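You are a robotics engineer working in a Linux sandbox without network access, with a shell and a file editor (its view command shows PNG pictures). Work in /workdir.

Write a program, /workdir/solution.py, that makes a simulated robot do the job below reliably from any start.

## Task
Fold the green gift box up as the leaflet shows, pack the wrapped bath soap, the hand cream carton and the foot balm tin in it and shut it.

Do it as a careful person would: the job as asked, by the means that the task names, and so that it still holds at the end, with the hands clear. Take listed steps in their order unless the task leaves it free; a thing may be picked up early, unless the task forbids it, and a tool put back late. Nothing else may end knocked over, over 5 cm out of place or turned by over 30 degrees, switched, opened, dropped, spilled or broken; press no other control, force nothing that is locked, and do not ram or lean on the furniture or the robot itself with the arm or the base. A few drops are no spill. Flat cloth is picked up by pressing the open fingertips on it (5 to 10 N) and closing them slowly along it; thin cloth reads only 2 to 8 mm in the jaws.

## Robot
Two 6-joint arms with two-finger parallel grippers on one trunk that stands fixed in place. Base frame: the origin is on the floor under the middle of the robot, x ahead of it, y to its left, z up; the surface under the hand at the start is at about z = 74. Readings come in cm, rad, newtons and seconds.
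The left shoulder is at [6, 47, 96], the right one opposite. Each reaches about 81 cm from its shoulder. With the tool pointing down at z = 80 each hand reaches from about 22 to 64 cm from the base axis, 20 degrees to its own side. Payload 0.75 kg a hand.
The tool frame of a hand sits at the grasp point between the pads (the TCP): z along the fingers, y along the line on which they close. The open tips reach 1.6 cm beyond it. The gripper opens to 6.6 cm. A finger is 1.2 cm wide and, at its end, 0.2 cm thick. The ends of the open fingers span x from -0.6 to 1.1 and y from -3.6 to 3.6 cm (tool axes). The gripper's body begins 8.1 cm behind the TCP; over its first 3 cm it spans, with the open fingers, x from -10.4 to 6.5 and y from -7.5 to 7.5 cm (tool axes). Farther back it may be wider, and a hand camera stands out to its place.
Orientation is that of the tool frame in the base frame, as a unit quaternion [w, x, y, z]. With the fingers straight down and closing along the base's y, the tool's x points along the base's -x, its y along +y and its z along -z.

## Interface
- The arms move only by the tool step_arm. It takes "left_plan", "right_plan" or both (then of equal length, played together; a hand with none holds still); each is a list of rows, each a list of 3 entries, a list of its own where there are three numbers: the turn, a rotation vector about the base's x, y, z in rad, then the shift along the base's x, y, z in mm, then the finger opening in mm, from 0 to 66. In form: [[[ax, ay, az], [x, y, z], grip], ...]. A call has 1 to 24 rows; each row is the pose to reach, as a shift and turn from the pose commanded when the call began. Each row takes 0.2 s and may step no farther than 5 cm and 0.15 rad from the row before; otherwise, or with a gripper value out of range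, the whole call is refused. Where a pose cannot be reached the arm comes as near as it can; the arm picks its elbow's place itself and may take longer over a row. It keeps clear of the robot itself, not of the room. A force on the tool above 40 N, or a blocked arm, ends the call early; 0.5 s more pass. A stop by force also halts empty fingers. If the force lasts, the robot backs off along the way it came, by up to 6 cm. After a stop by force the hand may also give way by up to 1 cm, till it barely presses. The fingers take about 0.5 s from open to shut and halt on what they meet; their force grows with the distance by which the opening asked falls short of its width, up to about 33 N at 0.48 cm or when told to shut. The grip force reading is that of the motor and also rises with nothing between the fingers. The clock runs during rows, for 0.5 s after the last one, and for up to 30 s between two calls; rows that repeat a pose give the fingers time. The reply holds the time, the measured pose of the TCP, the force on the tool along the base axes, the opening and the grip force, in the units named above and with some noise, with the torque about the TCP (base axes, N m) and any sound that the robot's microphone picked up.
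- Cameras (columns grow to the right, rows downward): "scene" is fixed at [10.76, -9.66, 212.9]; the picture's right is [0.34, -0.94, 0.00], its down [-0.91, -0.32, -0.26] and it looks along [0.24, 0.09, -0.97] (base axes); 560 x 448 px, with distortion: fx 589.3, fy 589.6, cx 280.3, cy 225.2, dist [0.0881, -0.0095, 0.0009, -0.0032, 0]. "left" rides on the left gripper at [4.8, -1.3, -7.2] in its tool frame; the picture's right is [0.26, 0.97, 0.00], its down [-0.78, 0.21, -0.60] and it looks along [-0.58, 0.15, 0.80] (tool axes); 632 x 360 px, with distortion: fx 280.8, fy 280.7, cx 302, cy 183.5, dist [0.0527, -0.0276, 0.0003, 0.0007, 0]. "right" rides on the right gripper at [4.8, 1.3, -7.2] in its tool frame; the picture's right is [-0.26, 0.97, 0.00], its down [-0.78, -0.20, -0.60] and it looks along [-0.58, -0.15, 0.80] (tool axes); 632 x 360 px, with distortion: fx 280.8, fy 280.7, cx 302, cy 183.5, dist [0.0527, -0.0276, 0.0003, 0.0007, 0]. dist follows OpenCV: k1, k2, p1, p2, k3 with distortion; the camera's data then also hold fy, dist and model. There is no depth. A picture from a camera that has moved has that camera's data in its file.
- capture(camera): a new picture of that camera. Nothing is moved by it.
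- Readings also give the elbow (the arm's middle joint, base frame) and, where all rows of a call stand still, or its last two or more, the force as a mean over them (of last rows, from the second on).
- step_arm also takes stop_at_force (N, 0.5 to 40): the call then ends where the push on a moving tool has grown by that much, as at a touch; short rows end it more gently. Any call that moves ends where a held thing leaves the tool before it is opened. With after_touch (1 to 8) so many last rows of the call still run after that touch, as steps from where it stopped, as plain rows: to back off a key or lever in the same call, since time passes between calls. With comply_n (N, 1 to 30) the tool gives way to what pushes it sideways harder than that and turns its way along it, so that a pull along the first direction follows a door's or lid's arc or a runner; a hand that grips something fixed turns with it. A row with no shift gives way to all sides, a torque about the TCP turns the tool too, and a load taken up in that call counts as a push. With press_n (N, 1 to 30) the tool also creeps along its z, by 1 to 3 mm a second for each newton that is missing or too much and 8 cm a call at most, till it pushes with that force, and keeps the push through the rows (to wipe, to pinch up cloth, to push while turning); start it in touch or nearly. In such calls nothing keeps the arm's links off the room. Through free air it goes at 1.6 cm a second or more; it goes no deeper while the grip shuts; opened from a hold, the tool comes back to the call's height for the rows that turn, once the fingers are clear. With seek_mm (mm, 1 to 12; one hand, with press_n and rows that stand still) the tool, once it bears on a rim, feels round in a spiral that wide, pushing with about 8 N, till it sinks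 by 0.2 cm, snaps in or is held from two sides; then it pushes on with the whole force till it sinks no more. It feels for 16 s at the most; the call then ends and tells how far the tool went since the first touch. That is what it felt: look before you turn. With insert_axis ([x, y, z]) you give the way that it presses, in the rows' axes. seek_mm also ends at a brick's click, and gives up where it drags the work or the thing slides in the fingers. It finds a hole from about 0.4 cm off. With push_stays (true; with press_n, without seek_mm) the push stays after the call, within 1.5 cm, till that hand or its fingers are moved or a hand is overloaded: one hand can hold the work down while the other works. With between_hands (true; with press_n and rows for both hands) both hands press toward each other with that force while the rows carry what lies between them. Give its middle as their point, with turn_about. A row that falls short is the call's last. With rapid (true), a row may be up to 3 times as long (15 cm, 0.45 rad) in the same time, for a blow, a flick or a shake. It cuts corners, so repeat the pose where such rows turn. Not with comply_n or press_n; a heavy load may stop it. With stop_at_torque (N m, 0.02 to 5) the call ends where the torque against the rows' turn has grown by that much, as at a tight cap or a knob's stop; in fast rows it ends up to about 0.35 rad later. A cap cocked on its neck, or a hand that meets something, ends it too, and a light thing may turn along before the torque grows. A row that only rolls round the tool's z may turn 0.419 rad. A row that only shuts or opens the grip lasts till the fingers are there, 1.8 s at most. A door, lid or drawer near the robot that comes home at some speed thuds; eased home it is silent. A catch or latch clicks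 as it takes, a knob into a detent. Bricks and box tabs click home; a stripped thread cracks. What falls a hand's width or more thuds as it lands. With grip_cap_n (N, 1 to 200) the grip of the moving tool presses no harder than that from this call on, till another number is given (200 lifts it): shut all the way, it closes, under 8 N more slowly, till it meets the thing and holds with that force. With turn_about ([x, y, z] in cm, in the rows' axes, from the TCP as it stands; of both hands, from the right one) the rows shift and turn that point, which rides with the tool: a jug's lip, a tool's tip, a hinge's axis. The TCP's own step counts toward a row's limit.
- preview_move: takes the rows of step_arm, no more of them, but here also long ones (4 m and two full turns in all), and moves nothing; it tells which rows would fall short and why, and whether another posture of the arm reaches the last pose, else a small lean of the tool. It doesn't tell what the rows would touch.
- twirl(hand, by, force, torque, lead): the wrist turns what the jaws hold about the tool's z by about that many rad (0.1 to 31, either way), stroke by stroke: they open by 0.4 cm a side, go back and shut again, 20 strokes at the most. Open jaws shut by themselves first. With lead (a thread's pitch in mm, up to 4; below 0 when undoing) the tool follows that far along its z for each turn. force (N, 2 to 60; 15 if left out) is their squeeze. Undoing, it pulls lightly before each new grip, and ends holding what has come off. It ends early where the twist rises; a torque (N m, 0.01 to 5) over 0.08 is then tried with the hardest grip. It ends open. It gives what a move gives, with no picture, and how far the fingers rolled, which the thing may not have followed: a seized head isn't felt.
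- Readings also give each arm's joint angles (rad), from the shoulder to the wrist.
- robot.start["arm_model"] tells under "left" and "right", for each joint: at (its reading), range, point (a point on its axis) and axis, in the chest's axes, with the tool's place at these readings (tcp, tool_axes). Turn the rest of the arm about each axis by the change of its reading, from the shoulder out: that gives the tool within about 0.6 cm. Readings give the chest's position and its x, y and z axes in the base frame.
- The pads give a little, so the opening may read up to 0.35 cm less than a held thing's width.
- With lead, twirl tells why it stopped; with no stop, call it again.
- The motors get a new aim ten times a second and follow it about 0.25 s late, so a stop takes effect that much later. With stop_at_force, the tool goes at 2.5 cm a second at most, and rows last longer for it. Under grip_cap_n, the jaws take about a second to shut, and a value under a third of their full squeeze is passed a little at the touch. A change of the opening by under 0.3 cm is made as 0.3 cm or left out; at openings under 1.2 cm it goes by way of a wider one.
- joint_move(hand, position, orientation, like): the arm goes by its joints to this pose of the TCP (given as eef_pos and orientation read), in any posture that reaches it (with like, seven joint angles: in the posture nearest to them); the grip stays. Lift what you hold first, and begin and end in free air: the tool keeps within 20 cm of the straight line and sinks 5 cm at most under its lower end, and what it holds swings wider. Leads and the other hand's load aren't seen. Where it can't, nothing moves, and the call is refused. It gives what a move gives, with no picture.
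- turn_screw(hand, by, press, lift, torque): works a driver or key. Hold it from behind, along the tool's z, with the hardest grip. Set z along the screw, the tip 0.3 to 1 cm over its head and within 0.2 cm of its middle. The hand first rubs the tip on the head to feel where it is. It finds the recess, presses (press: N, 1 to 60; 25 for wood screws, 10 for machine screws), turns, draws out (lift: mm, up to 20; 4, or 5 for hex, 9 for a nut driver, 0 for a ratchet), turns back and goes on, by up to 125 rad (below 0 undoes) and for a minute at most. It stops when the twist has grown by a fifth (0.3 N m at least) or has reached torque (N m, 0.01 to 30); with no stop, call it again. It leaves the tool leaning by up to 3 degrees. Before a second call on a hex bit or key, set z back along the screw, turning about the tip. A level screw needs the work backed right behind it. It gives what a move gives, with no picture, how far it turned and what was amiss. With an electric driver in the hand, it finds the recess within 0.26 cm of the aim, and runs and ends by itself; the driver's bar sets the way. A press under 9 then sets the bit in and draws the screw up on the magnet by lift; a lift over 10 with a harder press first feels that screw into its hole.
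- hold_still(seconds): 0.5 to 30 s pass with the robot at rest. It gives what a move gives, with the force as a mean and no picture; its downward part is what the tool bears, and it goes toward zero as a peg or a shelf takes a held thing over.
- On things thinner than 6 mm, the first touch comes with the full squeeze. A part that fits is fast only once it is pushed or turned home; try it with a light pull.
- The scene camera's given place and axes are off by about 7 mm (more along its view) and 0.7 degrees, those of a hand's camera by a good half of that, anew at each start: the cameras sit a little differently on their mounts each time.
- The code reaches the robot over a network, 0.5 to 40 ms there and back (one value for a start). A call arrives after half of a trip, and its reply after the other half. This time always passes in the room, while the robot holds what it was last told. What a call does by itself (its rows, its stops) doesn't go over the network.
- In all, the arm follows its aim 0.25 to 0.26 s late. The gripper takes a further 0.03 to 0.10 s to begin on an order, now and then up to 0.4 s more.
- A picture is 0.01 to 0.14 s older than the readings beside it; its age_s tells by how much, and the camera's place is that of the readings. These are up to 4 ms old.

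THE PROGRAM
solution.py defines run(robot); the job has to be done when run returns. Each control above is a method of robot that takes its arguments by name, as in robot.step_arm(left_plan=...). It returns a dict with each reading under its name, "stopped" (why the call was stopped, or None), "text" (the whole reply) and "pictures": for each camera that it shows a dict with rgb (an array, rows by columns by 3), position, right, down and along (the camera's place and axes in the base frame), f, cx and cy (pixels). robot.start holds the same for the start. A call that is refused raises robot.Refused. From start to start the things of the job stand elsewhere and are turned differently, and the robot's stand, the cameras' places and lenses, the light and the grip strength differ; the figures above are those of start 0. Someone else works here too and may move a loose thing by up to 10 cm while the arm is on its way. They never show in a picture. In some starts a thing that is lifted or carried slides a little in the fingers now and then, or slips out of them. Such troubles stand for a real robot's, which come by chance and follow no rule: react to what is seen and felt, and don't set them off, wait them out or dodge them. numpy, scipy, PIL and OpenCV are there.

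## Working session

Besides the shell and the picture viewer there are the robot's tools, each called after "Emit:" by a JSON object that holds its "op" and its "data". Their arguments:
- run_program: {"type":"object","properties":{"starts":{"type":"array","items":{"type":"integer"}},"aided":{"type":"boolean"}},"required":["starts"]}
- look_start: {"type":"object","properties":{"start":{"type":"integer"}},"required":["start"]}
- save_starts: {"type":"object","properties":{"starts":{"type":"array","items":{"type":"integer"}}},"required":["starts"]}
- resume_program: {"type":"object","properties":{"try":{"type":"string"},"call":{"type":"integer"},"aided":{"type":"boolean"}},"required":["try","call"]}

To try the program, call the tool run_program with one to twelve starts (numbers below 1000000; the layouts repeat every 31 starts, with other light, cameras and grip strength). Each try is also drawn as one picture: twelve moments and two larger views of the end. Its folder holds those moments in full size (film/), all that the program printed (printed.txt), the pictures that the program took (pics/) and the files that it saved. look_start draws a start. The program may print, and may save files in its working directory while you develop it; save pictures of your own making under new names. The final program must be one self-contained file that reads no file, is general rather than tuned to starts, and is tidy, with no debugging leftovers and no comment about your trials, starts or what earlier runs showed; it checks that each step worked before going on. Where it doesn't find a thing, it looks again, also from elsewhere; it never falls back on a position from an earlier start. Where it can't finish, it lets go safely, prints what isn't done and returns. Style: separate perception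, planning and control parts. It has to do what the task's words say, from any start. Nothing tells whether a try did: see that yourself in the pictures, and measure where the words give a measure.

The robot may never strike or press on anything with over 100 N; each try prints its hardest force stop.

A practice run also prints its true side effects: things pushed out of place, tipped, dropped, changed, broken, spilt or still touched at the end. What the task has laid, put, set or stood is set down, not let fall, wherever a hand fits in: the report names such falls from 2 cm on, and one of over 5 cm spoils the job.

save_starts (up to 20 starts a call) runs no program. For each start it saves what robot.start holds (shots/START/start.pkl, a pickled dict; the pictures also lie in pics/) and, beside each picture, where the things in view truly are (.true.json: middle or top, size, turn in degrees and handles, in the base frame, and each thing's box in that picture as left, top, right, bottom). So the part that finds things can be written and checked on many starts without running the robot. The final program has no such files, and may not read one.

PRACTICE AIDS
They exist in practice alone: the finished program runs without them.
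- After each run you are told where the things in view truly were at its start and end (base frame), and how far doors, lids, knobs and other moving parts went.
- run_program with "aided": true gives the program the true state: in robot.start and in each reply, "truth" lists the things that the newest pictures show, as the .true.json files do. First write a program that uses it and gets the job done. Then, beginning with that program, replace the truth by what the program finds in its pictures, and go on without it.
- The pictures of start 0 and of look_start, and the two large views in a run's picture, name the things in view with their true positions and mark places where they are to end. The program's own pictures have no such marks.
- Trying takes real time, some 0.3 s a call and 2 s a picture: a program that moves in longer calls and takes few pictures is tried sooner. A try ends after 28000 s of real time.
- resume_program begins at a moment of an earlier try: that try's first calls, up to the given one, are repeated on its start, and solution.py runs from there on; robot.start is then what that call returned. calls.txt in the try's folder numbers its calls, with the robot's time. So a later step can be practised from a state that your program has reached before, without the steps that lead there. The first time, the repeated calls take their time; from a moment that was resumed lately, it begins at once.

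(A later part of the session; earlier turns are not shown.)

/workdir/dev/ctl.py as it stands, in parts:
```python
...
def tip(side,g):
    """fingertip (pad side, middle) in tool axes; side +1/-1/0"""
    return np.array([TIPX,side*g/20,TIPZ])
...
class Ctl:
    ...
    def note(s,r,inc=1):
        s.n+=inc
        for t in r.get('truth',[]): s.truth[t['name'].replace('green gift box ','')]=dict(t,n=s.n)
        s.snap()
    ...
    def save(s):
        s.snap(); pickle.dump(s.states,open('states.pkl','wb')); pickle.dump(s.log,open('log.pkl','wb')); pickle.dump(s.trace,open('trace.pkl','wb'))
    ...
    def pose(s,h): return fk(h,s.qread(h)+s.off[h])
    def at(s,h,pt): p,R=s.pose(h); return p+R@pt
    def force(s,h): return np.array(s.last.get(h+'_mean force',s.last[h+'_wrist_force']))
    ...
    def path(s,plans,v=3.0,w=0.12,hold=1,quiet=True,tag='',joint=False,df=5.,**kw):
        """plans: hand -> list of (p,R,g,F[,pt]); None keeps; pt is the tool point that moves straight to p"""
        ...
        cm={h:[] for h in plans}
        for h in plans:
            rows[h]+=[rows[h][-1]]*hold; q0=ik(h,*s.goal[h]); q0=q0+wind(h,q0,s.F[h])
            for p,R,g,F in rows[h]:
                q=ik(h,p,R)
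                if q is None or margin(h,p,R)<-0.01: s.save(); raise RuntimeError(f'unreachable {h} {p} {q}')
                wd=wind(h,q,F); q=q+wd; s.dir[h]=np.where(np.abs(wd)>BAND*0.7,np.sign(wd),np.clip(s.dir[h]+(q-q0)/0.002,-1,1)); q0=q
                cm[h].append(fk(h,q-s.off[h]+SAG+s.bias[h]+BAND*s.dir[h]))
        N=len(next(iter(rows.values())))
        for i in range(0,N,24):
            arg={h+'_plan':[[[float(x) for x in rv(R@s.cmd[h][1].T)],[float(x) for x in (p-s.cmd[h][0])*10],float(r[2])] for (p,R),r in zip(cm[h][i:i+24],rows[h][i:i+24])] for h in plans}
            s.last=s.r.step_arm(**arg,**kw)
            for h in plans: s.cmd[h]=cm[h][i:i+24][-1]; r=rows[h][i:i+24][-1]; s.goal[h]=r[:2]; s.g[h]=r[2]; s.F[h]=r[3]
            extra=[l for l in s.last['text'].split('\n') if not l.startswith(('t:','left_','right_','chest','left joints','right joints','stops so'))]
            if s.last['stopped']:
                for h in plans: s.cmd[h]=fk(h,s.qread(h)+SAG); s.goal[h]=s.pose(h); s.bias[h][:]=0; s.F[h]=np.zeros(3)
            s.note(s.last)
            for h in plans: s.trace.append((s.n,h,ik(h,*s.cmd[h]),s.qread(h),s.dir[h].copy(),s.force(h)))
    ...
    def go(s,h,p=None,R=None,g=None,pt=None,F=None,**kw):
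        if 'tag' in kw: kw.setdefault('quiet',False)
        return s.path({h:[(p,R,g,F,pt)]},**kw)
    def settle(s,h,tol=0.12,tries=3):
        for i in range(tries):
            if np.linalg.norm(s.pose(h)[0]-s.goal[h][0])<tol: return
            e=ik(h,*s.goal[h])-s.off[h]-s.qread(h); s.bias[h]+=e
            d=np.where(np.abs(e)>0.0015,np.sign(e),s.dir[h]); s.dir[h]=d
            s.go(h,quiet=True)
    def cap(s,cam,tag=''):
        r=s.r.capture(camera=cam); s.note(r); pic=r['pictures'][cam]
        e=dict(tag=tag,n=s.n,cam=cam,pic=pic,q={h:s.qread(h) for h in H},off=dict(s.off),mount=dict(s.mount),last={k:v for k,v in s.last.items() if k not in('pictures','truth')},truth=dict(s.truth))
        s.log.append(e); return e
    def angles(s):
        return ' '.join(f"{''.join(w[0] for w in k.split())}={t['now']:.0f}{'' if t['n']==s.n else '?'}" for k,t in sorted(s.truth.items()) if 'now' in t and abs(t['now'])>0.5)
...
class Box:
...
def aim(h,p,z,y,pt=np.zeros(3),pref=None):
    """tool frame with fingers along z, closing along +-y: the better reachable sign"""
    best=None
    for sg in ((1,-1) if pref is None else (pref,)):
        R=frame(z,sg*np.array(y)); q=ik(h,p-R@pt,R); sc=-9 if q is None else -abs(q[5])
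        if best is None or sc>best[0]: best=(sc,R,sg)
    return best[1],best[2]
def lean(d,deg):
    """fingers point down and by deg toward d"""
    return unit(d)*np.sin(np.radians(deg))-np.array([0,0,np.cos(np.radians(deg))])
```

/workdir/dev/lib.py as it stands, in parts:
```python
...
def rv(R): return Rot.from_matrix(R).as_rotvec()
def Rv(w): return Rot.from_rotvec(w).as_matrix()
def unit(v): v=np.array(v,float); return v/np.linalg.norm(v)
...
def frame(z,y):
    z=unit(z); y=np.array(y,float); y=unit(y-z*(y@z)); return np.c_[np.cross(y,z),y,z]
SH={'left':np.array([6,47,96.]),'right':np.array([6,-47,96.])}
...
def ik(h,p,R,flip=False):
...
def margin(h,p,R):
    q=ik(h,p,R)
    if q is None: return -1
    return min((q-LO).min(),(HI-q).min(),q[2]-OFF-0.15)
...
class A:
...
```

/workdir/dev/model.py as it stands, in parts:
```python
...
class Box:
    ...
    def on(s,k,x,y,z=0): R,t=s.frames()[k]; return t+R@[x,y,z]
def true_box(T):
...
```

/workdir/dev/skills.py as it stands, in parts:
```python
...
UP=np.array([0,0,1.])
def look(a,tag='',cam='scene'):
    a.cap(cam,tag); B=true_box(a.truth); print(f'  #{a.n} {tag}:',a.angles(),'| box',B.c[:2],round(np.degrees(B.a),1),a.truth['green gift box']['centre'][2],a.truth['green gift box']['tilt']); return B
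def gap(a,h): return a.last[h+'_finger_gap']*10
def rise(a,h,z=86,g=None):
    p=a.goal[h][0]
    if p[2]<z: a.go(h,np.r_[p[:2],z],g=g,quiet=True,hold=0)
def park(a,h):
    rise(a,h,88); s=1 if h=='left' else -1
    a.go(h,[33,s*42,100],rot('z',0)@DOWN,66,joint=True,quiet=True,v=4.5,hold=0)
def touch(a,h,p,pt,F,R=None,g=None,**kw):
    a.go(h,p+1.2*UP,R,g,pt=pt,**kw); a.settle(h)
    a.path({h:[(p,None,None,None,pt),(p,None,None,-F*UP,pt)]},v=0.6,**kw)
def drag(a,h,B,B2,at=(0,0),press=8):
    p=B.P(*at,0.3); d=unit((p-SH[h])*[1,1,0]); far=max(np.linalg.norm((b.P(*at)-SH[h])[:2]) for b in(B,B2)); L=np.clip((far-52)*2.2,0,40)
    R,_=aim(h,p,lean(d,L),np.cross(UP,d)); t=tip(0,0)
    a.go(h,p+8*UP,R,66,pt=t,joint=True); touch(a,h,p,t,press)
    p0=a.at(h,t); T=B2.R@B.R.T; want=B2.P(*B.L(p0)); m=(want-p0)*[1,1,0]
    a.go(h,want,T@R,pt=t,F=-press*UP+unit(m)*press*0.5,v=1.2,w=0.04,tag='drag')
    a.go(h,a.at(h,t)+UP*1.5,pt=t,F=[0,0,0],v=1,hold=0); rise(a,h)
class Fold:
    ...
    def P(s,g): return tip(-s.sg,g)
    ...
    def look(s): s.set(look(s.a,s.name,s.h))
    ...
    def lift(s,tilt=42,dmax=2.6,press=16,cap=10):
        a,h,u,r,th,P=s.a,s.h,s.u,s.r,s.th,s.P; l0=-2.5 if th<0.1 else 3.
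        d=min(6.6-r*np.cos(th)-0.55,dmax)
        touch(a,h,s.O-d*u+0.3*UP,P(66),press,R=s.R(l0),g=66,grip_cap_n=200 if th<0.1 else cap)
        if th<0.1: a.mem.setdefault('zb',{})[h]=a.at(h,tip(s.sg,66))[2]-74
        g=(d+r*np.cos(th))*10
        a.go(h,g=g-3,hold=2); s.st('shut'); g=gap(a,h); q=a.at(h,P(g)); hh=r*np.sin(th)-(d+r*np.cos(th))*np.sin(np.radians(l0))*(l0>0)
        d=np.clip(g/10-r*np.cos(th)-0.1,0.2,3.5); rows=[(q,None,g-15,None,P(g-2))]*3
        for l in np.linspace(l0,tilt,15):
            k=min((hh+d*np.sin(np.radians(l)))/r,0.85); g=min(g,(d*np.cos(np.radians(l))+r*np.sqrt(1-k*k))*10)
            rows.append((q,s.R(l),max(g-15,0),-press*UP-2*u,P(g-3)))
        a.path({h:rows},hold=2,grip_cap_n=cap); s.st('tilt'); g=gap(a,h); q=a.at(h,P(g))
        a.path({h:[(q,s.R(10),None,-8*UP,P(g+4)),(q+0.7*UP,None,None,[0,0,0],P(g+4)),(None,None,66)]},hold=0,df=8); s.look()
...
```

Emit:
{"op": "resume_program", "data": {"try": "024_start26", "call": 36, "aided": true}}

```text
start 26: the program crashed; ended at 236 s after 122 calls; force stops 0; side effects: gb box lid is still touched; picture: runs/030_start26/film.png
truly, at the start (base frame, cm): green gift box middle [43.5, 16.5, 74.1], turned 0.0 degrees; wrapped bath soap middle [48.9, -17.0, 75.1], turned -152.0 degrees; green gift box inside top [43.5, 16.7, 74.3], turned 0.0 degrees; hand cream carton middle [35.0, -32.4, 75.1], turned 73.0 degrees; foot balm tin middle [38.2, -21.6, 75.1], turned 2.0 degrees; green gift box left front ear middle [31.2, 5.3, 74.1], turned to -0.0 degrees (shut 90.0, open 0.0); green gift box left side middle [31.2, 16.6, 74.1], turned to 0.0 degrees (shut 90.0, open 0.0); green gift box front wall middle [43.5, 5.2, 74.1], turned to -0.0 degrees (shut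 90.0, open 0.0); green gift box wall top middle [43.4, 2.2, 74.1], turned to -0.0 degrees (shut 90.0, open 0.0); green gift box inner wall middle [43.4, -0.8, 74.1], turned to -0.0 degrees (shut 90.0, open 0.0); green gift box left back ear middle [31.3, 27.9, 74.1], turned to 0.0 degrees (shut 90.0, open 0.0); green gift box back wall middle [43.6, 27.8, 74.1], turned to -0.0 degrees (shut 90.0, open 0.0); green gift box right front ear middle [55.8, 5.1, 74.1], turned to -0.0 degrees (shut 90.0, open 0.0); green gift box right side middle [55.9, 16.4, 74.1], turned to 0.0 degrees (shut 90.0, open 0.0); green gift box right back ear middle [55.9, 27.7, 74.1], turned to 0.0 degrees (shut 90.0, open 0.0); green gift box left lid wing middle [32.5, 39.1, 74.1], turned to 0.0 degrees (shut 90.0, open 0.0)
truly, at the end (base frame, cm): green gift box middle [42.2, 16.1, 74.2], turned 6.0 degrees; wrapped bath soap middle [48.9, -17.0, 75.1], turned -152.0 degrees; green gift box inside top [42.2, 16.3, 74.3], turned 6.0 degrees; hand cream carton middle [35.0, -32.4, 75.1], turned 73.0 degrees; foot balm tin middle [38.2, -21.6, 75.1], turned 2.0 degrees; green gift box right lid wing middle [50.9, 39.7, 74.5], turned to 10.6 degrees (shut 90.0, open 0.0); green gift box lid middle [39.8, 38.1, 74.1], turned to 0.1 degrees (shut 90.0, open 0.0); green gift box lid flap middle [38.7, 48.4, 74.2], turned to 0.2 degrees (shut 90.0, open 0.0); green gift box right back ear middle [51.0, 28.4, 76.8], turned to -1.7 degrees (shut 90.0, open 0.0); green gift box back wall middle [41.0, 27.4, 74.2], turned to -0.1 degrees (shut 90.0, open 0.0); green gift box left lid wing middle [28.6, 37.3, 74.2], turned to 0.3 degrees (shut 90.0, open 0.0); green gift box left back ear middle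 [30.7, 26.2, 76.7], turned to -5.3 degrees (shut 90.0, open 0.0); green gift box right side middle [52.1, 17.2, 76.8], turned to 83.4 degrees (shut 90.0, open 0.0); green gift box left side middle [32.1, 15.0, 76.8], turned to 80.1 degrees (shut 90.0, open 0.0); green gift box right front ear middle [53.3, 6.0, 76.8], turned to -1.3 degrees (shut 90.0, open 0.0); green gift box front wall middle [43.4, 4.9, 74.2], turned to 0.1 degrees (shut 90.0, open 0.0)
truly, parts that move: green gift box left front ear turns from 90 (shut) to 0 (open) degrees: -0 at the start, -18.5 to -0 on the way, -5.2 at the end; green gift box left side turns from 90 (shut) to 0 (open) degrees: 0 at the start, 0 to 144.7 on the way, 80.1 at the end; green gift box front wall turns from 90 (shut) to 0 (open) degrees: -0 at the start, -0 to 0.5 on the way, 0.1 at the end; green gift box wall top turns from 90 (shut) to 0 (open) degrees: -0 at the start, -0.1 to -0 on the way, -0.1 at the end; green gift box inner wall turns from 90 (shut) to 0 (open) degrees: -0 at the start, -0.1 to -0 on the way, -0 at the end; green gift box left back ear turns from 90 (shut) to 0 (open) degrees: 0 at the start, -18.7 to 0.2 on the way, -5.3 at the end; green gift box back wall turns from 90 (shut) to 0 (open) degrees: -0 at the start, -0.1 to 0.3 on the way, -0.1 at the end; green gift box right front ear turns from 90 (shut) to 0 (open) degrees: -0 at the start, -14.7 to 0.3 on the way, -1.3 at the end
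10 shut 12.3 [-0.9   0.63] [5.14 0.87] 60 6.5 [-3.  2. 22.] [43.2 16.7] 3.1
    112 tilt 51.5 [-0.35  0.66] [3.34 3.93] 49 7.5 [ 7. -2. 14.] [42.9 16.7] 3.5
  #114 right side: lbe=-5 lfe=-5? ls=80 rs=21 | box [42.1 16.9] 3.5 74.1 0
    119 shut 21.4 [-1.02  0.62] [4.84 0.83] 59 1.3 [-4.  1. 23.] [42.1 16.9] 3.5
    121 tilt 62.1 [-0.38  0.68] [3.08 3.78] 46 9.3 [ 6. -1. 15.] [41.9 16.9] 3.7
  #123 right side: lbe=-5 lfe=-5 ls=80 rs=29 | box [41.4 17.1] 4.3 74.1 0
    128 shut 47.4 [0.96 1.8 ] [3.43 1.98] 25 20.3 [12. -2. 18.] [41. 17.] 4.6
#129  l d[0. 0. 0.] r[0. 0. 0.] F[ 1. -1. -0.] g0.22/25.0 ['stopped in row 10 (left hand): the held thing left the tool; the commanded pose is now the']
    131 tilt 131.3 [-1.38  1.14] [-1.21  1.29] 2 24.9 [ 1. -1.  0.] [43.1 16.2] 6.1
  #133 right side: lbe=-5 lfe=-5 ls=80 rs=73 | box [42.4 16.8] 4.0 74.1 0
    139 shut 88.2 [-0.13  4.76] [0.09 4.76] 2 25.0 [ 4. -2. 10.] [42.6 16.6] 4.1
    141 arc 138.4 [-3.8   3.08] [-3.65  3.24] 2 24.6 [-3.  3. 18.] [43.4 16. ] 6.4
    143 loose 139.1 [-4.38  2.05] [-3.46  3.02] 13 3.9 [ 1.  0. 11.] [43.4 16. ] 6.3
   est 146.73694585588942 [ 3.9 -0.4 11.8]
    146 end 143.2 [-4.55  1.74] [-3.61  2.73] 14 4.7 [ 4. -1. 11.] [43.4 16. ] 6.4
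  #148 right side: lbe=-5 lfe=-5? ls=80 rbe=-2 rfe=-1 rs=83 | box [41.9 16.1] 6.3 74.1 0
    155 shut 0.2 [-1.67  0.59] [4.52 0.31] 62 12.4 [-3.  1. 25.] [42.  16.1] 6.3
    157 tilt 10.6 [-2.2   0.47] [0.79 3.07] 40 0.1 [-4. -1. 19.] [42.2 16.1] 6.1
Traceback (most recent call last):
  File "solution.py", line 10, in run
    if f.th<np.radians(28): f.lift()
                            ~~~~~~^^
  File "/workdir/dev/skills.py", line 49, in lift
    a.path({h:[(q,s.R(10),None,-8*UP,P(g+4)),(q+0.7*UP,None,None,[0,0,0],P(g+4)),(None,None,66)]},hold=0,df=8); s.look()
    ~~~~~~^^^^^^^^^^^^^^^^^^^^^^^^^^^^^^^^^^^^^^^^^^^^^^^^^^^^^^^^^^^^^^^^^^^^^^^^^^^^^^^^^^^^^^^^^^^^^^^^^^^^
  File "/workdir/dev/ctl.py", line 83, in path
    s.last=s.r.step_arm(**arg,**kw)
           ~~~~~~~~~~~~^^^^^^^^^^^^
Refused: row 3 steps farther than a row can; nothing moved
```

```bash
cd /workdir; cut -c1-150 runs/030_start26/printed.txt | head -28
```

```text
    42 shut 0.1 [-0.59  0.52] [5.38 0.24] 60 6.7 [-1.  2. 23.] [40.  17.4] -0.1
    44 tilt 47.6 [-0.3   0.75] [3.7  4.27] 53 8.3 [-7.  0. 24.] [40.  17.4] -0.2
  #46 left side: ls=16 | box [40.5 17.4] 0.2 74.1 0
    53 shut 16.0 [-1.12  0.52] [5.25 0.82] 64 9.1 [-2.  1. 25.] [40.5 17.3] 0.3
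    55 tilt 62.3 [-0.84  0.76] [3.23 4.42] 55 9.2 [-6. -1. 26.] [40.5 17.3] 0.3
  #57 left side: ls=25 | box [41.1 17.2] 0.9 74.1 0
    64 shut 25.3 [-1.17  0.54] [4.91 0.83] 61 7.1 [-2.  3. 25.] [41.1 17.2] 1.0
    66 tilt 73.1 [-0.89  0.77] [2.83 4.11] 50 8.5 [-5. -1. 26.] [41.1 17.2] 1.0
  #68 left side: ls=36 | box [41.9 17.1] 1.6 74.1 0
    73 shut 91.4 [0.1  0.52] [0.32 0.53] 2 25.2 [-7.  2. 21.] [41.5 17. ] 1.1
    76 tilt 124.9 [-0.07  0.71] [0.09 0.86] 2 25.3 [ 1. -3. 20.] [41.4 17.1] 1.0
  #78 left side: ls=70 | box [41.5 16.9] 1.8 74.1 0
    81 shut 89.6 [0.11 4.64] [0.29 4.64] 2 24.9 [-3.  3. 13.] [41.5 16.8] 1.5
    83 arc 139.1 [-3.33  3.26] [-3.18  3.42] 2 25.0 [-1. -4. 20.] [41.5 16.8] 1.6
    85 loose 139.6 [-3.61  1.97] [-2.66  2.96] 14 3.7 [-2. -3. 13.] [41.5 16.8] 1.5
   est 146.92279406472113 [-6.6  1.9 16.8]
    88 end 144.7 [-3.79  1.56] [-2.81  2.61] 14 5.8 [-6.  1. 16.] [41.5 16.8] 1.5
  #90 left side: lbe=-5 lfe=-5 ls=80 | box [43.2 16.7] 2.8 74.2 0
    99 shut 0.2 [-0.79  0.64] [5.25 0.36] 60 7.3 [-1.  1. 22.] [43.5 16.7] 2.7
#100  l d[0. 0. 0.] r[0. 0. 0.] F[ 1.  0. 16.] g4.25/0.3 ['stopped in row 20 (left hand): the held thing left the tool; the commanded pose is now the'
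    101 tilt 16.0 [-0.15  0.72] [3.03 3.54] 42 0.3 [ 1.  0. 16.] [43.3 16.7] 2.9
  #103 right side: lbe=-5 lfe=-5? ls=80 rs=12 | box [43.2 16.7] 3.1 74.1 0
    110 shut 12.3 [-0.9   0.63] [5.14 0.87] 60 6.5 [-3.  2. 22.] [43.2 16.7] 3.1
    112 tilt 51.5 [-0.35  0.66] [3.34 3.93] 49 7.5 [ 7. -2. 14.] [42.9 16.7] 3.5
  #114 right side: lbe=-5 lfe=-5? ls=80 rs=21 | box [42.1 16.9] 3.5 74.1 0
    119 shut 21.4 [-1.02  0.62] [4.84 0.83] 59 1.3 [-4.  1. 23.] [42.1 16.9] 3.5
    121 tilt 62.1 [-0.38  0.68] [3.08 3.78] 46 9.3 [ 6. -1. 15.] [41.9 16.9] 3.7
  #123 right side: lbe=-5 lfe=-5 ls=80 rs=29 | box [41.4 17.1] 4.3 74.1 0
```

```bash
cd /workdir; python3 - <<'E'
s=open('dev/skills.py').read()
s+='''
def shift(a,h,B,c,yaw=0,at=(0,3)):
    B2=Box(c,np.radians(yaw))
    if np.linalg.norm(B.c-B2.c)<0.8 and abs(B.a-B2.a)<0.04: return B
    drag(a,h,B,B2,at); return look(a,'dragged',h)
def ear(a,h,B,name,end=158,k=3.3,depth=1.4,N=9,wait=0):
    sx=1 if 'right' in name else -1; sy=1 if 'back' in name else -1; zb=a.mem['zb'][h]; C=tip(0,0)
    z=5.1+0.14-depth+zb; O=B.P(sx*9.65,sy*8.32,z); th=np.radians(B.ang[name])
    D=lambda t:B.D(-sx*np.sin(t),sy*np.cos(t)); Nn=lambda t:B.D(sx*np.cos(t),sy*np.sin(t)); e=np.radians(end); best=None
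    for L in (0,5,10,15):
      for sg in (1,-1):
        R=lambda t,sg=sg,L=L:frame(lean((O-SH[h])*[1,1,0],L),sg*Nn(t))
        ts=np.linspace(th,e,12); m=min(margin(h,O+k*D(t)-R(t)@C,R(t)) for t in ts)
        if m>0.03 and np.abs(np.diff([ik(h,O+k*D(t)-R(t)@C,R(t))[5] for t in ts])).max()<1:
            sc=min(m,0.3)+0.1*min(-R(t)[0,0] for t in ts)
            if best is None or sc>best[0]: best=(sc,R,L)
      if best: break
    R=best[1]; p=B.on(name,sx*(9.65+5.1-depth/2),sy*(8.32+k)); p[2]=O[2]
    def st(tag): a.cap(h,tag); b=true_box(a.truth); print('   ',a.n,tag,a.angles(),b.L(a.at(h,C)),gap(a,h),a.force(h).round(),b.c[:2],round(np.degrees(b.a),1))
    a.go(h,p+4*UP,R(th),30,pt=C,joint=True); a.go(h,p,pt=C,v=1.5); a.settle(h)
    a.path({h:[(O+k*D(th),None,0,None,C),(None,None,0,-N*UP,C)]},hold=2,grip_cap_n=200); st('shut')
    o=(a.at(h,C)-O-k*D(th))*[1,1,1]
    a.path({h:[(O+o+k*D(t),R(t),0,None,C) for t in np.arange(th,e,0.11)]+[(O+o+k*D(e),R(e),0,None,C)]},hold=2)
    if wait: a.last=a.r.hold_still(seconds=wait); a.note(a.last)
    st('end')
    a.path({h:[(O+o+k*D(t),R(t),0,None,C) for t in np.linspace(e,1.57,12)]+[(None,None,0,[0,0,0]),(None,None,25),(O+k*D(1.57)+4*UP,None,25,None,C)]})
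    return look(a,name,h)
'''
s=s.replace("d=min(6.6-r*np.cos(th)-0.55,dmax)","d=min(6.6-r*np.cos(th)-0.55,dmax if th>0.15 else 1.0)")
s=s.replace("a.path({h:[(q,s.R(10),None,-8*UP,P(g+4)),(q+0.7*UP,None,None,[0,0,0],P(g+4)),(None,None,66)]},hold=0,df=8)","a.path({h:[(q,s.R(10),None,-8*UP,P(g+4)),(q+0.7*UP,None,None,[0,0,0],P(g+4)),(None,None,66)]},hold=0,df=8,w=0.1,v=2)")
open('dev/skills.py','w').write(s)
s=open('dev/ctl.py').read()
s=s.replace("        N=len(next(iter(rows.values())))\n","""        while True:
            prev={h:[s.cmd[h]]+cm[h] for h in plans}
            bad=[i for i in range(len(cm[h])) if any(np.linalg.norm(prev[h][i+1][0]-prev[h][i][0])>4.9 or np.linalg.norm(rv(prev[h][i+1][1]@prev[h][i][1].T))>0.147 for h in plans)]
            if not bad: break
            for i in bad[::-1]:
                for h in plans: A,B=prev[h][i:i+2]; cm[h].insert(i,((A[0]+B[0])/2,Rv(rv(B[1]@A[1].T)/2)@A[1])); rows[h].insert(i,rows[h][i])
        N=len(next(iter(rows.values())))
""")
open('dev/ctl.py','w').write(s)
E
cat > solution.py <<'E'
import sys; sys.path.insert(0,'/workdir/dev')
from skills import *
def run(robot):
  a=Ctl(robot,('030',148)); h='left'
  try:
    rise(a,h,86); B=look(a,'start'); B=shift(a,h,B,(39,21))
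    for name in ['right back ear','left back ear','left front ear','right front ear']:
        B=ear(a,h,B,name); rise(a,h,86)
  finally: a.save()
E
```

```text
(no output)
```

Emit:
{"op": "resume_program", "data": {"try": "030_start26", "call": 148, "aided": true}}

```text
start 26: the program ran to its end; ended at 307 s after 58 calls; force stops 0; side effects: none; picture: runs/031_start26/film.png
truly, at the start (base frame, cm): green gift box middle [43.5, 16.5, 74.1], turned 0.0 degrees; wrapped bath soap middle [48.9, -17.0, 75.1], turned -152.0 degrees; green gift box inside top [43.5, 16.7, 74.3], turned 0.0 degrees; hand cream carton middle [35.0, -32.4, 75.1], turned 73.0 degrees; foot balm tin middle [38.2, -21.6, 75.1], turned 2.0 degrees; green gift box left front ear middle [31.2, 5.3, 74.1], turned to -0.0 degrees (shut 90.0, open 0.0); green gift box left side middle [31.2, 16.6, 74.1], turned to 0.0 degrees (shut 90.0, open 0.0); green gift box front wall middle [43.5, 5.2, 74.1], turned to -0.0 degrees (shut 90.0, open 0.0); green gift box wall top middle [43.4, 2.2, 74.1], turned to -0.0 degrees (shut 90.0, open 0.0); green gift box inner wall middle [43.4, -0.8, 74.1], turned to -0.0 degrees (shut 90.0, open 0.0); green gift box left back ear middle [31.3, 27.9, 74.1], turned to 0.0 degrees (shut 90.0, open 0.0); green gift box back wall middle [43.6, 27.8, 74.1], turned to -0.0 degrees (shut 90.0, open 0.0); green gift box right front ear middle [55.8, 5.1, 74.1], turned to -0.0 degrees (shut 90.0, open 0.0); green gift box right side middle [55.9, 16.4, 74.1], turned to 0.0 degrees (shut 90.0, open 0.0); green gift box right back ear middle [55.9, 27.7, 74.1], turned to 0.0 degrees (shut 90.0, open 0.0); green gift box left lid wing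 middle [32.5, 39.1, 74.1], turned to 0.0 degrees (shut 90.0, open 0.0)
truly, at the end (base frame, cm): green gift box middle [54.2, 26.8, 74.1], turned -148.0 degrees; wrapped bath soap middle [45.4, -21.5, 75.1], turned -112.0 degrees; green gift box inside top [54.2, 26.6, 74.3], turned -148.0 degrees; hand cream carton middle [35.0, -32.4, 75.1], turned 73.0 degrees; foot balm tin middle [38.2, -21.6, 75.1], turned 2.0 degrees; green gift box right front ear middle [44.3, 30.2, 76.6], turned to 94.1 degrees (shut 90.0, open 0.0); green gift box right side middle [46.2, 21.8, 76.8], turned to 94.5 degrees (shut 90.0, open 0.0); green gift box front wall middle [48.1, 36.4, 74.2], turned to 0.0 degrees (shut 90.0, open 0.0); green gift box wall top middle [46.5, 38.9, 74.2], turned to 0.5 degrees (shut 90.0, open 0.0); green gift box left front ear middle [55.2, 38.7, 77.0], turned to 65.8 degrees (shut 90.0, open 0.0); green gift box inner wall middle [45.0, 41.4, 74.2], turned to 0.1 degrees (shut 90.0, open 0.0); green gift box left side middle [62.5, 32.0, 76.8], turned to 84.6 degrees (shut 90.0, open 0.0); green gift box right back ear middle [51.3, 11.9, 76.9], turned to -18.5 degrees (shut 90.0, open 0.0); green gift box left back ear middle [64.7, 23.1, 77.1], turned to 82.1 degrees (shut 90.0, open 0.0); green gift box back wall middle [60.2, 17.2, 74.2], turned to 0.0 degrees (shut 90.0, open 0.0); green gift box lid middle [65.9, 8.0, 74.2], turned to -0.0 degrees (shut 90.0, open 0.0)
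truly, parts that move: green gift box left front ear turns from 90 (shut) to 0 (open) degrees: -0 at the start, -18.5 to 127.7 on the way, 65.8 at the end; green gift box left side turns from 90 (shut) to 0 (open) degrees: 0 at the start, 0 to 144.7 on the way, 84.6 at the end; green gift box front wall turns from 90 (shut) to 0 (open) degrees: -0 at the start, -0 to 2.1 on the way, 0 at the end; green gift box wall top turns from 90 (shut) to 0 (open) degrees: -0 at the start, -0.1 to 1.1 on the way, 0.5 at the end; green gift box inner wall turns from 90 (shut) to 0 (open) degrees: -0 at the start, -0.2 to 0.1 on the way, 0.1 at the end; green gift box left back ear turns from 90 (shut) to 0 (open) degrees: 0 at the start, -18.7 to 148.9 on the way, 82.1 at the end; green gift box back wall turns from 90 (shut) to 0 (open) degrees: -0 at the start, -1.9 to 11.3 on the way, 0 at the end; green gift box right front ear turns from 90 (shut) to 0 (open) degrees: -0 at the start, -14.7 to 94.1 on the way, 94.1 at the end
  #150 start: lbe=-5 lfe=-5? ls=80 rbe=-2 rfe=-1 rs=83 | box [41.9 16.1] 6.3 74.1 0
#156 drag l d[-0.05 -0.53 -0.  ] r[ 0.4  0.  -0.6] F[ 5. -9. 11.] g6.55/0.0 
  #159 dragged: lbe=-5 lfe=-5 ls=80 rbe=-2 rfe=-1 rs=83 | box [39.3 20.4] 4.5 74.1 0
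    163 shut bw=1 lbe=-5 lfe=-5? ls=80 rbe=-1 rfe=-1 rs=91 [ 9.51 11.73  4.14] 2.2 [ 4.  0. 10.] [39.7 20.4] 4.5
    166 end bw=2 lbe=-5 lfe=-5? ls=80 rbe=3 rfe=-2 rlw=1 rs=92 [ 9.28 12.94  3.97] 2.2 [-5.  3. 14.] [60.3 35.4] 158.0
  #168 right back ear: fw=1 lbe=-5 lfe=-5? ls=80 rbe=-19 rfe=-2 rlw=1 rs=84 | box [61.2 31. ] 140.7 74.2 0
    176 shut bw=1 lbe=-1 lfe=-5 ls=106 rbe=-19 rfe=-2? rlw=1 rs=83 [-9.31 11.61  4.18] 2.2 [ 4. -3. 11.] [61.  30.6] 143.2
    179 end lbe=149 lfe=-5 ls=92 rbe=-19 rfe=-1 rlw=1 rs=83 [-9.31  6.94  4.03] 4.3 [-15.   2.  17.] [60.9 31.6] 136.7
  #181 left back ear: lbe=83 lfe=-5 ls=81 rbe=-19 rfe=-1? rlw=1 rs=83 | box [51.3 26.9] -166.6 74.2 0
    188 shut bw=-2 fw=2 lbe=83 lfe=-4 ls=90 rbe=-19 rfe=-1 rlw=1? rs=83 [ -9.96 -11.9    4.15] 1.7999999999999998 [ 5.  2. 13.] [51.6 26.9] -166.8
    191 end bw=11 fw=2 lbe=83 lfe=128 llw=2 ls=91 l=11 rbe=-19 rfe=-1 rlw=1? rs=83 wt=1 [-5.54 -4.86  4.24] 2.2 [-2. -2. 12.] [57.2 25.3] -139.3
  #193 left front ear: fw=1 lbe=83 lfe=66 llw=1 ls=85 rbe=-19 rfe=-1 rlw=1? rs=83 wt=1 | box [54.6 25.7] -151.0 74.2 0
    200 shut bw=-1 fw=1 lbe=82 lfe=66 llw=1? ls=85 rbe=-19 rfe=-1 rlw=1 rs=90 wt=1 [ 10.04 -11.65   4.11] 1.7999999999999998 [-2. -1. 10.] [54.7 25.8] -151.3
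    203 end lbe=82 lfe=66 llw=1? ls=85 rbe=-18 rfe=94 rlw=1? rs=94 [ 5.81 -7.69  3.84] 2.2 [ 0.  0. 10.] [45.  17.3] 146.7
  #205 right front ear: lbe=82 lfe=66 llw=1? ls=85 rbe=-18 rfe=94 rlw=1? rs=94 | box [54.2 26.8] -147.9 74.1 0
```

```bash
cd /workdir; python3 - <<'E'
s=open('dev/skills.py').read()
s=s[:s.index('def shift(')]+'''def zb(a,h): return a.mem['zb'].get(h,0.)
def carry(a,h,B,c,yaw=0,name='left side',along=4):
    B2=Box(c,np.radians(yaw)); sx=1 if 'right' in name else -1; C=tip(0,0); l=min(B.ang[name],90)-90
    p=B.on(name,sx*(9.65+3.8),along)+zb(a,h)*UP; u=B.D(sx,0); R,_=aim(h,p,lean(u,l),u)
    a.go(h,p+5*UP,R,30,pt=C,joint=True); a.go(h,p,pt=C,v=1.5); a.settle(h); a.go(h,g=0,hold=2,grip_cap_n=200)
    p=B2.P(*B.L(a.at(h,C))); R=B2.R@B.R.T@a.pose(h)[1]
    a.go(h,p+0.3*UP,R,pt=C,v=1.5,w=0.06); a.go(h,p,pt=C); a.settle(h); a.go(h,g=30); rise(a,h,86); return look(a,'carried',h)
def pin(a,h,B,x,y,N=22,L=35,z=0.3):
    p=B.P(x,y,z+zb(a,h)); d=B.D(0,1 if h=='right' else -1); d=unit(d+0.6*unit((p-SH[h])*[1,1,0])); C=tip(0,0)
    R=frame(lean(d,L),np.cross(UP,d)); R=R if R[2,0]<0 else frame(lean(d,L),-np.cross(UP,d))
    a.go(h,p+8*UP,R,0,pt=C,joint=True); touch(a,h,p,C,N); print('  pin',h,B.L(a.at(h,C)),a.force(h))
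def unpin(a,h):
    C=tip(0,0); a.go(h,F=[0,0,0],hold=0); a.go(h,a.at(h,C)+9*UP,pt=C,hold=0)
def ear(a,h,B,name,end=162,k=3.9,depth=1.7,wait=0):
    sx=1 if 'right' in name else -1; sy=1 if 'back' in name else -1; C=tip(0,0)
    z=5.1+0.14-depth+zb(a,h); O=B.P(sx*9.65,sy*8.32,z); th=np.radians(B.ang[name])
    D=lambda t:B.D(-sx*np.sin(t),sy*np.cos(t)); Nn=lambda t:B.D(sx*np.cos(t),sy*np.sin(t)); e=np.radians(end); best=None
    for L in (0,5,10,15):
      for sg in (1,-1):
        R=lambda t,sg=sg,L=L:frame(lean((O-SH[h])*[1,1,0],L),sg*Nn(t))
        ts=np.linspace(th,e,12); m=min(margin(h,O+k*D(t)-R(t)@C,R(t)) for t in ts)
        if m>0.03 and np.abs(np.diff([ik(h,O+k*D(t)-R(t)@C,R(t))[5] for t in ts])).max()<1:
            sc=min(m,0.3)+0.1*min(-R(t)[0,0] for t in ts)
            if best is None or sc>best[0]: best=(sc,R,L)
      if best: break
    R=best[1]; p=B.on(name,sx*(9.65+5.1-depth/2),sy*(8.32+k)); p[2]=O[2]
    def st(tag): a.cap(h,tag); b=true_box(a.truth); print('   ',a.n,tag,a.angles(),b.L(a.at(h,C)),gap(a,h),a.force(h).round(),b.c[:2],round(np.degrees(b.a),1))
    a.go(h,p+4*UP,R(th),30,pt=C,joint=True); a.go(h,p,pt=C,v=1.5); a.settle(h)
    a.go(h,O+k*D(th),None,0,pt=C,hold=2,grip_cap_n=200)
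    a.path({h:[(O+k*D(t),R(t),0,None,C) for t in np.arange(th,e,0.11)]+[(O+k*D(e),R(e),0,None,C)]},hold=2)
    if wait: a.last=a.r.hold_still(seconds=wait); a.note(a.last)
    st('end')
    a.path({h:[(O+k*D(t),R(t),0,None,C) for t in np.linspace(e,1.57,12)]+[(None,None,25),(O+k*D(1.57)+4*UP,None,25,None,C)]})
    return look(a,name,h)
'''
open('dev/skills.py','w').write(s)
E
cat > solution.py <<'E'
import sys; sys.path.insert(0,'/workdir/dev')
from skills import *
def run(robot):
  a=Ctl(robot,('030',148))
  try:
    rise(a,'left',86); B=look(a,'start'); B=carry(a,'left',B,(36.5,8)); park(a,'left')
    pin(a,'right',B,0,-6)
    for name in ['right back ear','left back ear']: B=ear(a,'left',B,name); rise(a,'left',86)
    unpin(a,'right'); park(a,'right'); pin(a,'left',B,0,5)
    for name in ['right front ear','left front ear']: B=ear(a,'right',B,name); rise(a,'right',86)
    unpin(a,'left'); park(a,'right'); look(a,'end')
  finally: a.save()
E
```

```text
(no output)
```

Emit:
{"op": "resume_program", "data": {"try": "030_start26", "call": 148, "aided": true}}

```text
start 26: the program ran to its end; ended at 352 s after 83 calls; force stops 1, the hardest at 40 N; side effects: none; picture: runs/032_start26/film.png
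truly, at the start (base frame, cm): green gift box middle [43.5, 16.5, 74.1], turned 0.0 degrees; wrapped bath soap middle [48.9, -17.0, 75.1], turned -152.0 degrees; green gift box inside top [43.5, 16.7, 74.3], turned 0.0 degrees; hand cream carton middle [35.0, -32.4, 75.1], turned 73.0 degrees; foot balm tin middle [38.2, -21.6, 75.1], turned 2.0 degrees; green gift box left front ear middle [31.2, 5.3, 74.1], turned to -0.0 degrees (shut 90.0, open 0.0); green gift box left side middle [31.2, 16.6, 74.1], turned to 0.0 degrees (shut 90.0, open 0.0); green gift box front wall middle [43.5, 5.2, 74.1], turned to -0.0 degrees (shut 90.0, open 0.0); green gift box wall top middle [43.4, 2.2, 74.1], turned to -0.0 degrees (shut 90.0, open 0.0); green gift box inner wall middle [43.4, -0.8, 74.1], turned to -0.0 degrees (shut 90.0, open 0.0); green gift box left back ear middle [31.3, 27.9, 74.1], turned to 0.0 degrees (shut 90.0, open 0.0); green gift box back wall middle [43.6, 27.8, 74.1], turned to -0.0 degrees (shut 90.0, open 0.0); green gift box right front ear middle [55.8, 5.1, 74.1], turned to -0.0 degrees (shut 90.0, open 0.0); green gift box right side middle [55.9, 16.4, 74.1], turned to 0.0 degrees (shut 90.0, open 0.0); green gift box right back ear middle [55.9, 27.7, 74.1], turned to 0.0 degrees (shut 90.0, open 0.0); green gift box left lid wing middle [32.5, 39.1, 74.1], turned to 0.0 degrees (shut 90.0, open 0.0)
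truly, at the end (base frame, cm): green gift box middle [37.1, 6.7, 74.1], turned -6.0 degrees; wrapped bath soap middle [48.9, -17.0, 75.1], turned -152.0 degrees; green gift box inside top [37.1, 6.9, 74.3], turned -6.0 degrees; hand cream carton middle [35.0, -32.4, 75.1], turned 73.0 degrees; foot balm tin middle [38.2, -21.6, 75.1], turned 2.0 degrees; green gift box right back ear middle [44.9, 14.7, 77.1], turned to 83.6 degrees (shut 90.0, open 0.0); green gift box left back ear middle [30.8, 16.4, 77.1], turned to 76.7 degrees (shut 90.0, open 0.0); green gift box back wall middle [38.2, 18.0, 74.2], turned to 0.1 degrees (shut 90.0, open 0.0); green gift box right side middle [46.9, 5.8, 76.8], turned to 84.4 degrees (shut 90.0, open 0.0); green gift box left side middle [27.1, 7.7, 76.8], turned to 82.8 degrees (shut 90.0, open 0.0); green gift box left front ear middle [29.1, -1.2, 77.1], turned to 82.2 degrees (shut 90.0, open 0.0); green gift box right front ear middle [43.3, -3.3, 77.1], turned to 69.1 degrees (shut 90.0, open 0.0); green gift box lid middle [39.2, 28.8, 74.2], turned to -0.1 degrees (shut 90.0, open 0.0); green gift box front wall middle [36.0, -4.5, 74.2], turned to 0.0 degrees (shut 90.0, open 0.0); green gift box wall top middle [35.7, -7.5, 74.2], turned to -0.1 degrees (shut 90.0, open 0.0); green gift box right lid wing middle [50.4, 28.0, 74.2], turned to 0.2 degrees (shut 90.0, open 0.0)
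truly, parts that move: green gift box left front ear turns from 90 (shut) to 0 (open) degrees: -0 at the start, -5.3 to 152.7 on the way, 82.2 at the end; green gift box left side turns from 90 (shut) to 0 (open) degrees: 0 at the start, 0 to 92.7 on the way, 82.8 at the end; green gift box front wall turns from 90 (shut) to 0 (open) degrees: -0 at the start, -0 to 0.7 on the way, 0 at the end; green gift box wall top turns from 90 (shut) to 0 (open) degrees: -0 at the start, -0.1 to -0 on the way, -0.1 at the end; green gift box inner wall turns from 90 (shut) to 0 (open) degrees: -0 at the start, -0 to -0 on the way, -0 at the end; green gift box left back ear turns from 90 (shut) to 0 (open) degrees: 0 at the start, -5.3 to 138.8 on the way, 76.7 at the end; green gift box back wall turns from 90 (shut) to 0 (open) degrees: -0 at the start, -0.4 to 0.2 on the way, 0.1 at the end; green gift box right front ear turns from 90 (shut) to 0 (open) degrees: -0 at the start, -1.4 to 137 on the way, 69.1 at the end
  #150 start: lbe=-5 lfe=-5? ls=80 rbe=-2 rfe=-1 rs=83 | box [41.9 16.1] 6.3 74.1 0
  #163 carried: lbe=-5 lfe=-5 ls=79 rbe=-2 rfe=-1? rs=83 | box [37.   7.6] -0.6 74.2 0
  pin right [ 0.06 -5.82  0.64] [ 3.5  4.  20.7]
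    179 end lbe=-5 lfe=-5 ls=79 rbe=160 rfe=-1 rs=90 [7.83 3.66 4.09] 2.2 [-4. -0.  1.] [37.1  7.6] -0.8
  #181 right back ear: lbe=-5? lfe=-5 ls=79 rbe=84 rfe=-1 rs=84 | box [37.1  7.6] -0.9 74.1 0
#189  l d[0. 0. 0.] r[0. 0. 0.] F[ 9. 16. -0.] g0.22/25.1 ['stopped in row 6 (right hand): the force on the tool passed its limit at 40 N (the reading']
    190 end fw=1 lbe=139 lfe=-5 ls=92 rbe=84 rfe=-1 rs=84 [-7.45  5.84  3.98] 2.2 [ 9. 16. -0.] [38.1  7.6] -10.1
  #192 left back ear: lbe=77 lfe=-5 ls=85 rbe=84 rfe=-1 rs=84 | box [37.   6.6] -4.0 74.2 0
  pin left [-0.01  5.08  0.74] [-1.3  0.3 23.7]
#209  r d[-0.34 -0.05  0.05] r[-12.9  -0.5   8.2] F[-4. -6.  3.] g0.22/25.5 ['right hand out of reach, approached as far as the arm can: row 23 (row 23: joint 2 at its ']
#210  r d[-1.38 -0.42 -0.01] r[-14.2  -1.   23.4] F[-2. -2.  2.] g0.22/25.2 ['right hand out of reach, approached as far as the arm can: row 1 (row 1: joint 2 at its en']
    211 end lbe=77 lfe=-5 ls=85 rbe=84 rfe=137 rs=91 [ 7.04 -5.37  3.44] 2.2 [-2. -2.  2.] [37.   6.5] -4.3
  #213 right front ear: lbe=77 lfe=-5 ls=85 rbe=84 rfe=69 rs=84 | box [36.9  6.5] -4.8 74.1 0
    223 end lbe=77 lfe=153 ls=89 rbe=84 rfe=69 rs=84 [-7.61 -4.7   3.28] 3.2 [ -6. -20.  23.] [37.   6.7] -5.3
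  #225 left front ear: lbe=77 lfe=82 ls=83 rbe=84 rfe=69 rs=84 | box [37.1  6.8] -5.5 74.1 0
  #231 end: lbe=77 lfe=82 ls=83 rbe=84 rfe=69 rs=84 | box [37.1  6.7] -5.6 74.1 0
```

View /workdir/runs/032_start26/film.png

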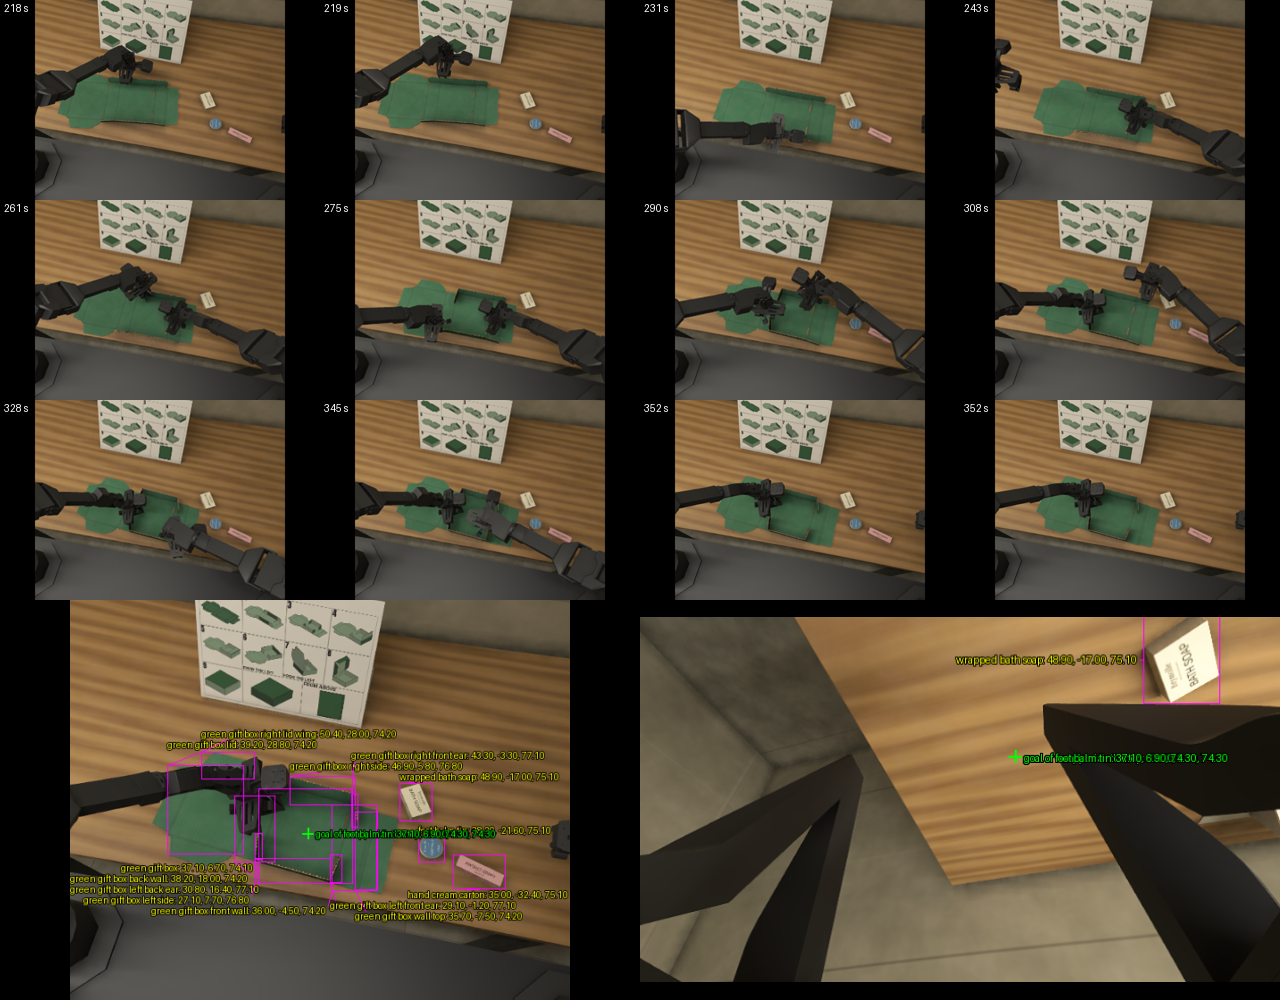

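```bash
cd /workdir; cat > solution.py <<'E'
import sys; sys.path.insert(0,'/workdir/dev')
from skills import *
def run(robot):
  a=Ctl(robot,('024',36))
  try:
    rise(a,'left',90)
    R=frame(lean([0.2,1,0],45),[1,0,0]); R=R if R[2,0]>0 else frame(lean([0.2,1,0],45),[-1,0,0])
    R=frame(lean([0.1,1,0],55),[1,0,0]); R=R if R[2,0]<0 else frame(lean([0.1,1,0],55),[-1,0,0])
    a.go('right',[36,-14,98],R,66,joint=True)
    for yaw in (0,90,-90):
        a.go('left',[40,14,90],rot('z',yaw)@DOWN,66,joint=True); a.cap('right',str(yaw))
  finally: a.save()
E
```

```text
(no output)
```

Emit:
{"op": "resume_program", "data": {"try": "024_start26", "call": 36}}

```text
start 26: the program ran to its end; ended at 79 s after 9 calls; force stops 0; side effects: none; picture: runs/033_start26/film.png
truly, at the start (base frame, cm): green gift box middle [43.5, 16.5, 74.1], turned 0.0 degrees; wrapped bath soap middle [48.9, -17.0, 75.1], turned -152.0 degrees; green gift box inside top [43.5, 16.7, 74.3], turned 0.0 degrees; hand cream carton middle [35.0, -32.4, 75.1], turned 73.0 degrees; foot balm tin middle [38.2, -21.6, 75.1], turned 2.0 degrees; green gift box left front ear middle [31.2, 5.3, 74.1], turned to -0.0 degrees (shut 90.0, open 0.0); green gift box left side middle [31.2, 16.6, 74.1], turned to 0.0 degrees (shut 90.0, open 0.0); green gift box front wall middle [43.5, 5.2, 74.1], turned to -0.0 degrees (shut 90.0, open 0.0); green gift box wall top middle [43.4, 2.2, 74.1], turned to -0.0 degrees (shut 90.0, open 0.0); green gift box inner wall middle [43.4, -0.8, 74.1], turned to -0.0 degrees (shut 90.0, open 0.0); green gift box left back ear middle [31.3, 27.9, 74.1], turned to 0.0 degrees (shut 90.0, open 0.0); green gift box back wall middle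 [43.6, 27.8, 74.1], turned to -0.0 degrees (shut 90.0, open 0.0); green gift box right front ear middle [55.8, 5.1, 74.1], turned to -0.0 degrees (shut 90.0, open 0.0); green gift box right side middle [55.9, 16.4, 74.1], turned to 0.0 degrees (shut 90.0, open 0.0); green gift box right back ear middle [55.9, 27.7, 74.1], turned to 0.0 degrees (shut 90.0, open 0.0); green gift box left lid wing middle [32.5, 39.1, 74.1], turned to 0.0 degrees (shut 90.0, open 0.0)
truly, at the end (base frame, cm): green gift box middle [40.2, 17.4, 74.1], turned 0.0 degrees; wrapped bath soap middle [48.9, -17.0, 75.1], turned -152.0 degrees; green gift box inside top [40.2, 17.6, 74.3], turned 0.0 degrees; hand cream carton middle [35.0, -32.4, 75.1], turned 73.0 degrees; foot balm tin middle [38.2, -21.6, 75.1], turned 2.0 degrees; green gift box front wall middle [40.3, 6.1, 74.2], turned to -0.0 degrees (shut 90.0, open 0.0); green gift box wall top middle [40.3, 3.1, 74.1], turned to -0.0 degrees (shut 90.0, open 0.0); green gift box right side middle [52.6, 17.5, 74.2], turned to 0.1 degrees (shut 90.0, open 0.0); green gift box left side middle [27.9, 17.4, 74.2], turned to 0.1 degrees (shut 90.0, open 0.0); green gift box inner wall middle [40.3, 0.2, 74.1], turned to -0.0 degrees (shut 90.0, open 0.0); green gift box right front ear middle [52.6, 6.2, 74.2], turned to -0.0 degrees (shut 90.0, open 0.0); green gift box left front ear middle [28.0, 6.2, 74.2], turned to -0.0 degrees (shut 90.0, open 0.0); green gift box back wall middle [40.2, 28.8, 74.2], turned to 0.0 degrees (shut 90.0, open 0.0); green gift box right back ear middle [52.5, 28.7, 74.2], turned to 0.1 degrees (shut 90.0, open 0.0); green gift box left back ear middle [27.9, 28.7, 74.2], turned to 0.2 degrees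 (shut 90.0, open 0.0); green gift box lid middle [40.2, 39.6, 74.2], turned to -0.0 degrees (shut 90.0, open 0.0)
truly, parts that move: green gift box left front ear turns from 90 (shut) to 0 (open) degrees: -0 at the start, -0 to -0 on the way, -0 at the end; green gift box left side turns from 90 (shut) to 0 (open) degrees: 0 at the start, 0 to 0.1 on the way, 0.1 at the end; green gift box front wall turns from 90 (shut) to 0 (open) degrees: -0 at the start, -0 to -0 on the way, -0 at the end; green gift box wall top turns from 90 (shut) to 0 (open) degrees: -0 at the start, -0 to -0 on the way, -0 at the end; green gift box inner wall turns from 90 (shut) to 0 (open) degrees: -0 at the start, -0 to -0 on the way, -0 at the end; green gift box left back ear turns from 90 (shut) to 0 (open) degrees: 0 at the start, 0 to 0.2 on the way, 0.2 at the end; green gift box back wall turns from 90 (shut) to 0 (open) degrees: -0 at the start, -0 to -0 on the way, 0 at the end; green gift box right front ear turns from 90 (shut) to 0 (open) degrees: -0 at the start, -0 to -0 on the way, -0 at the end
```

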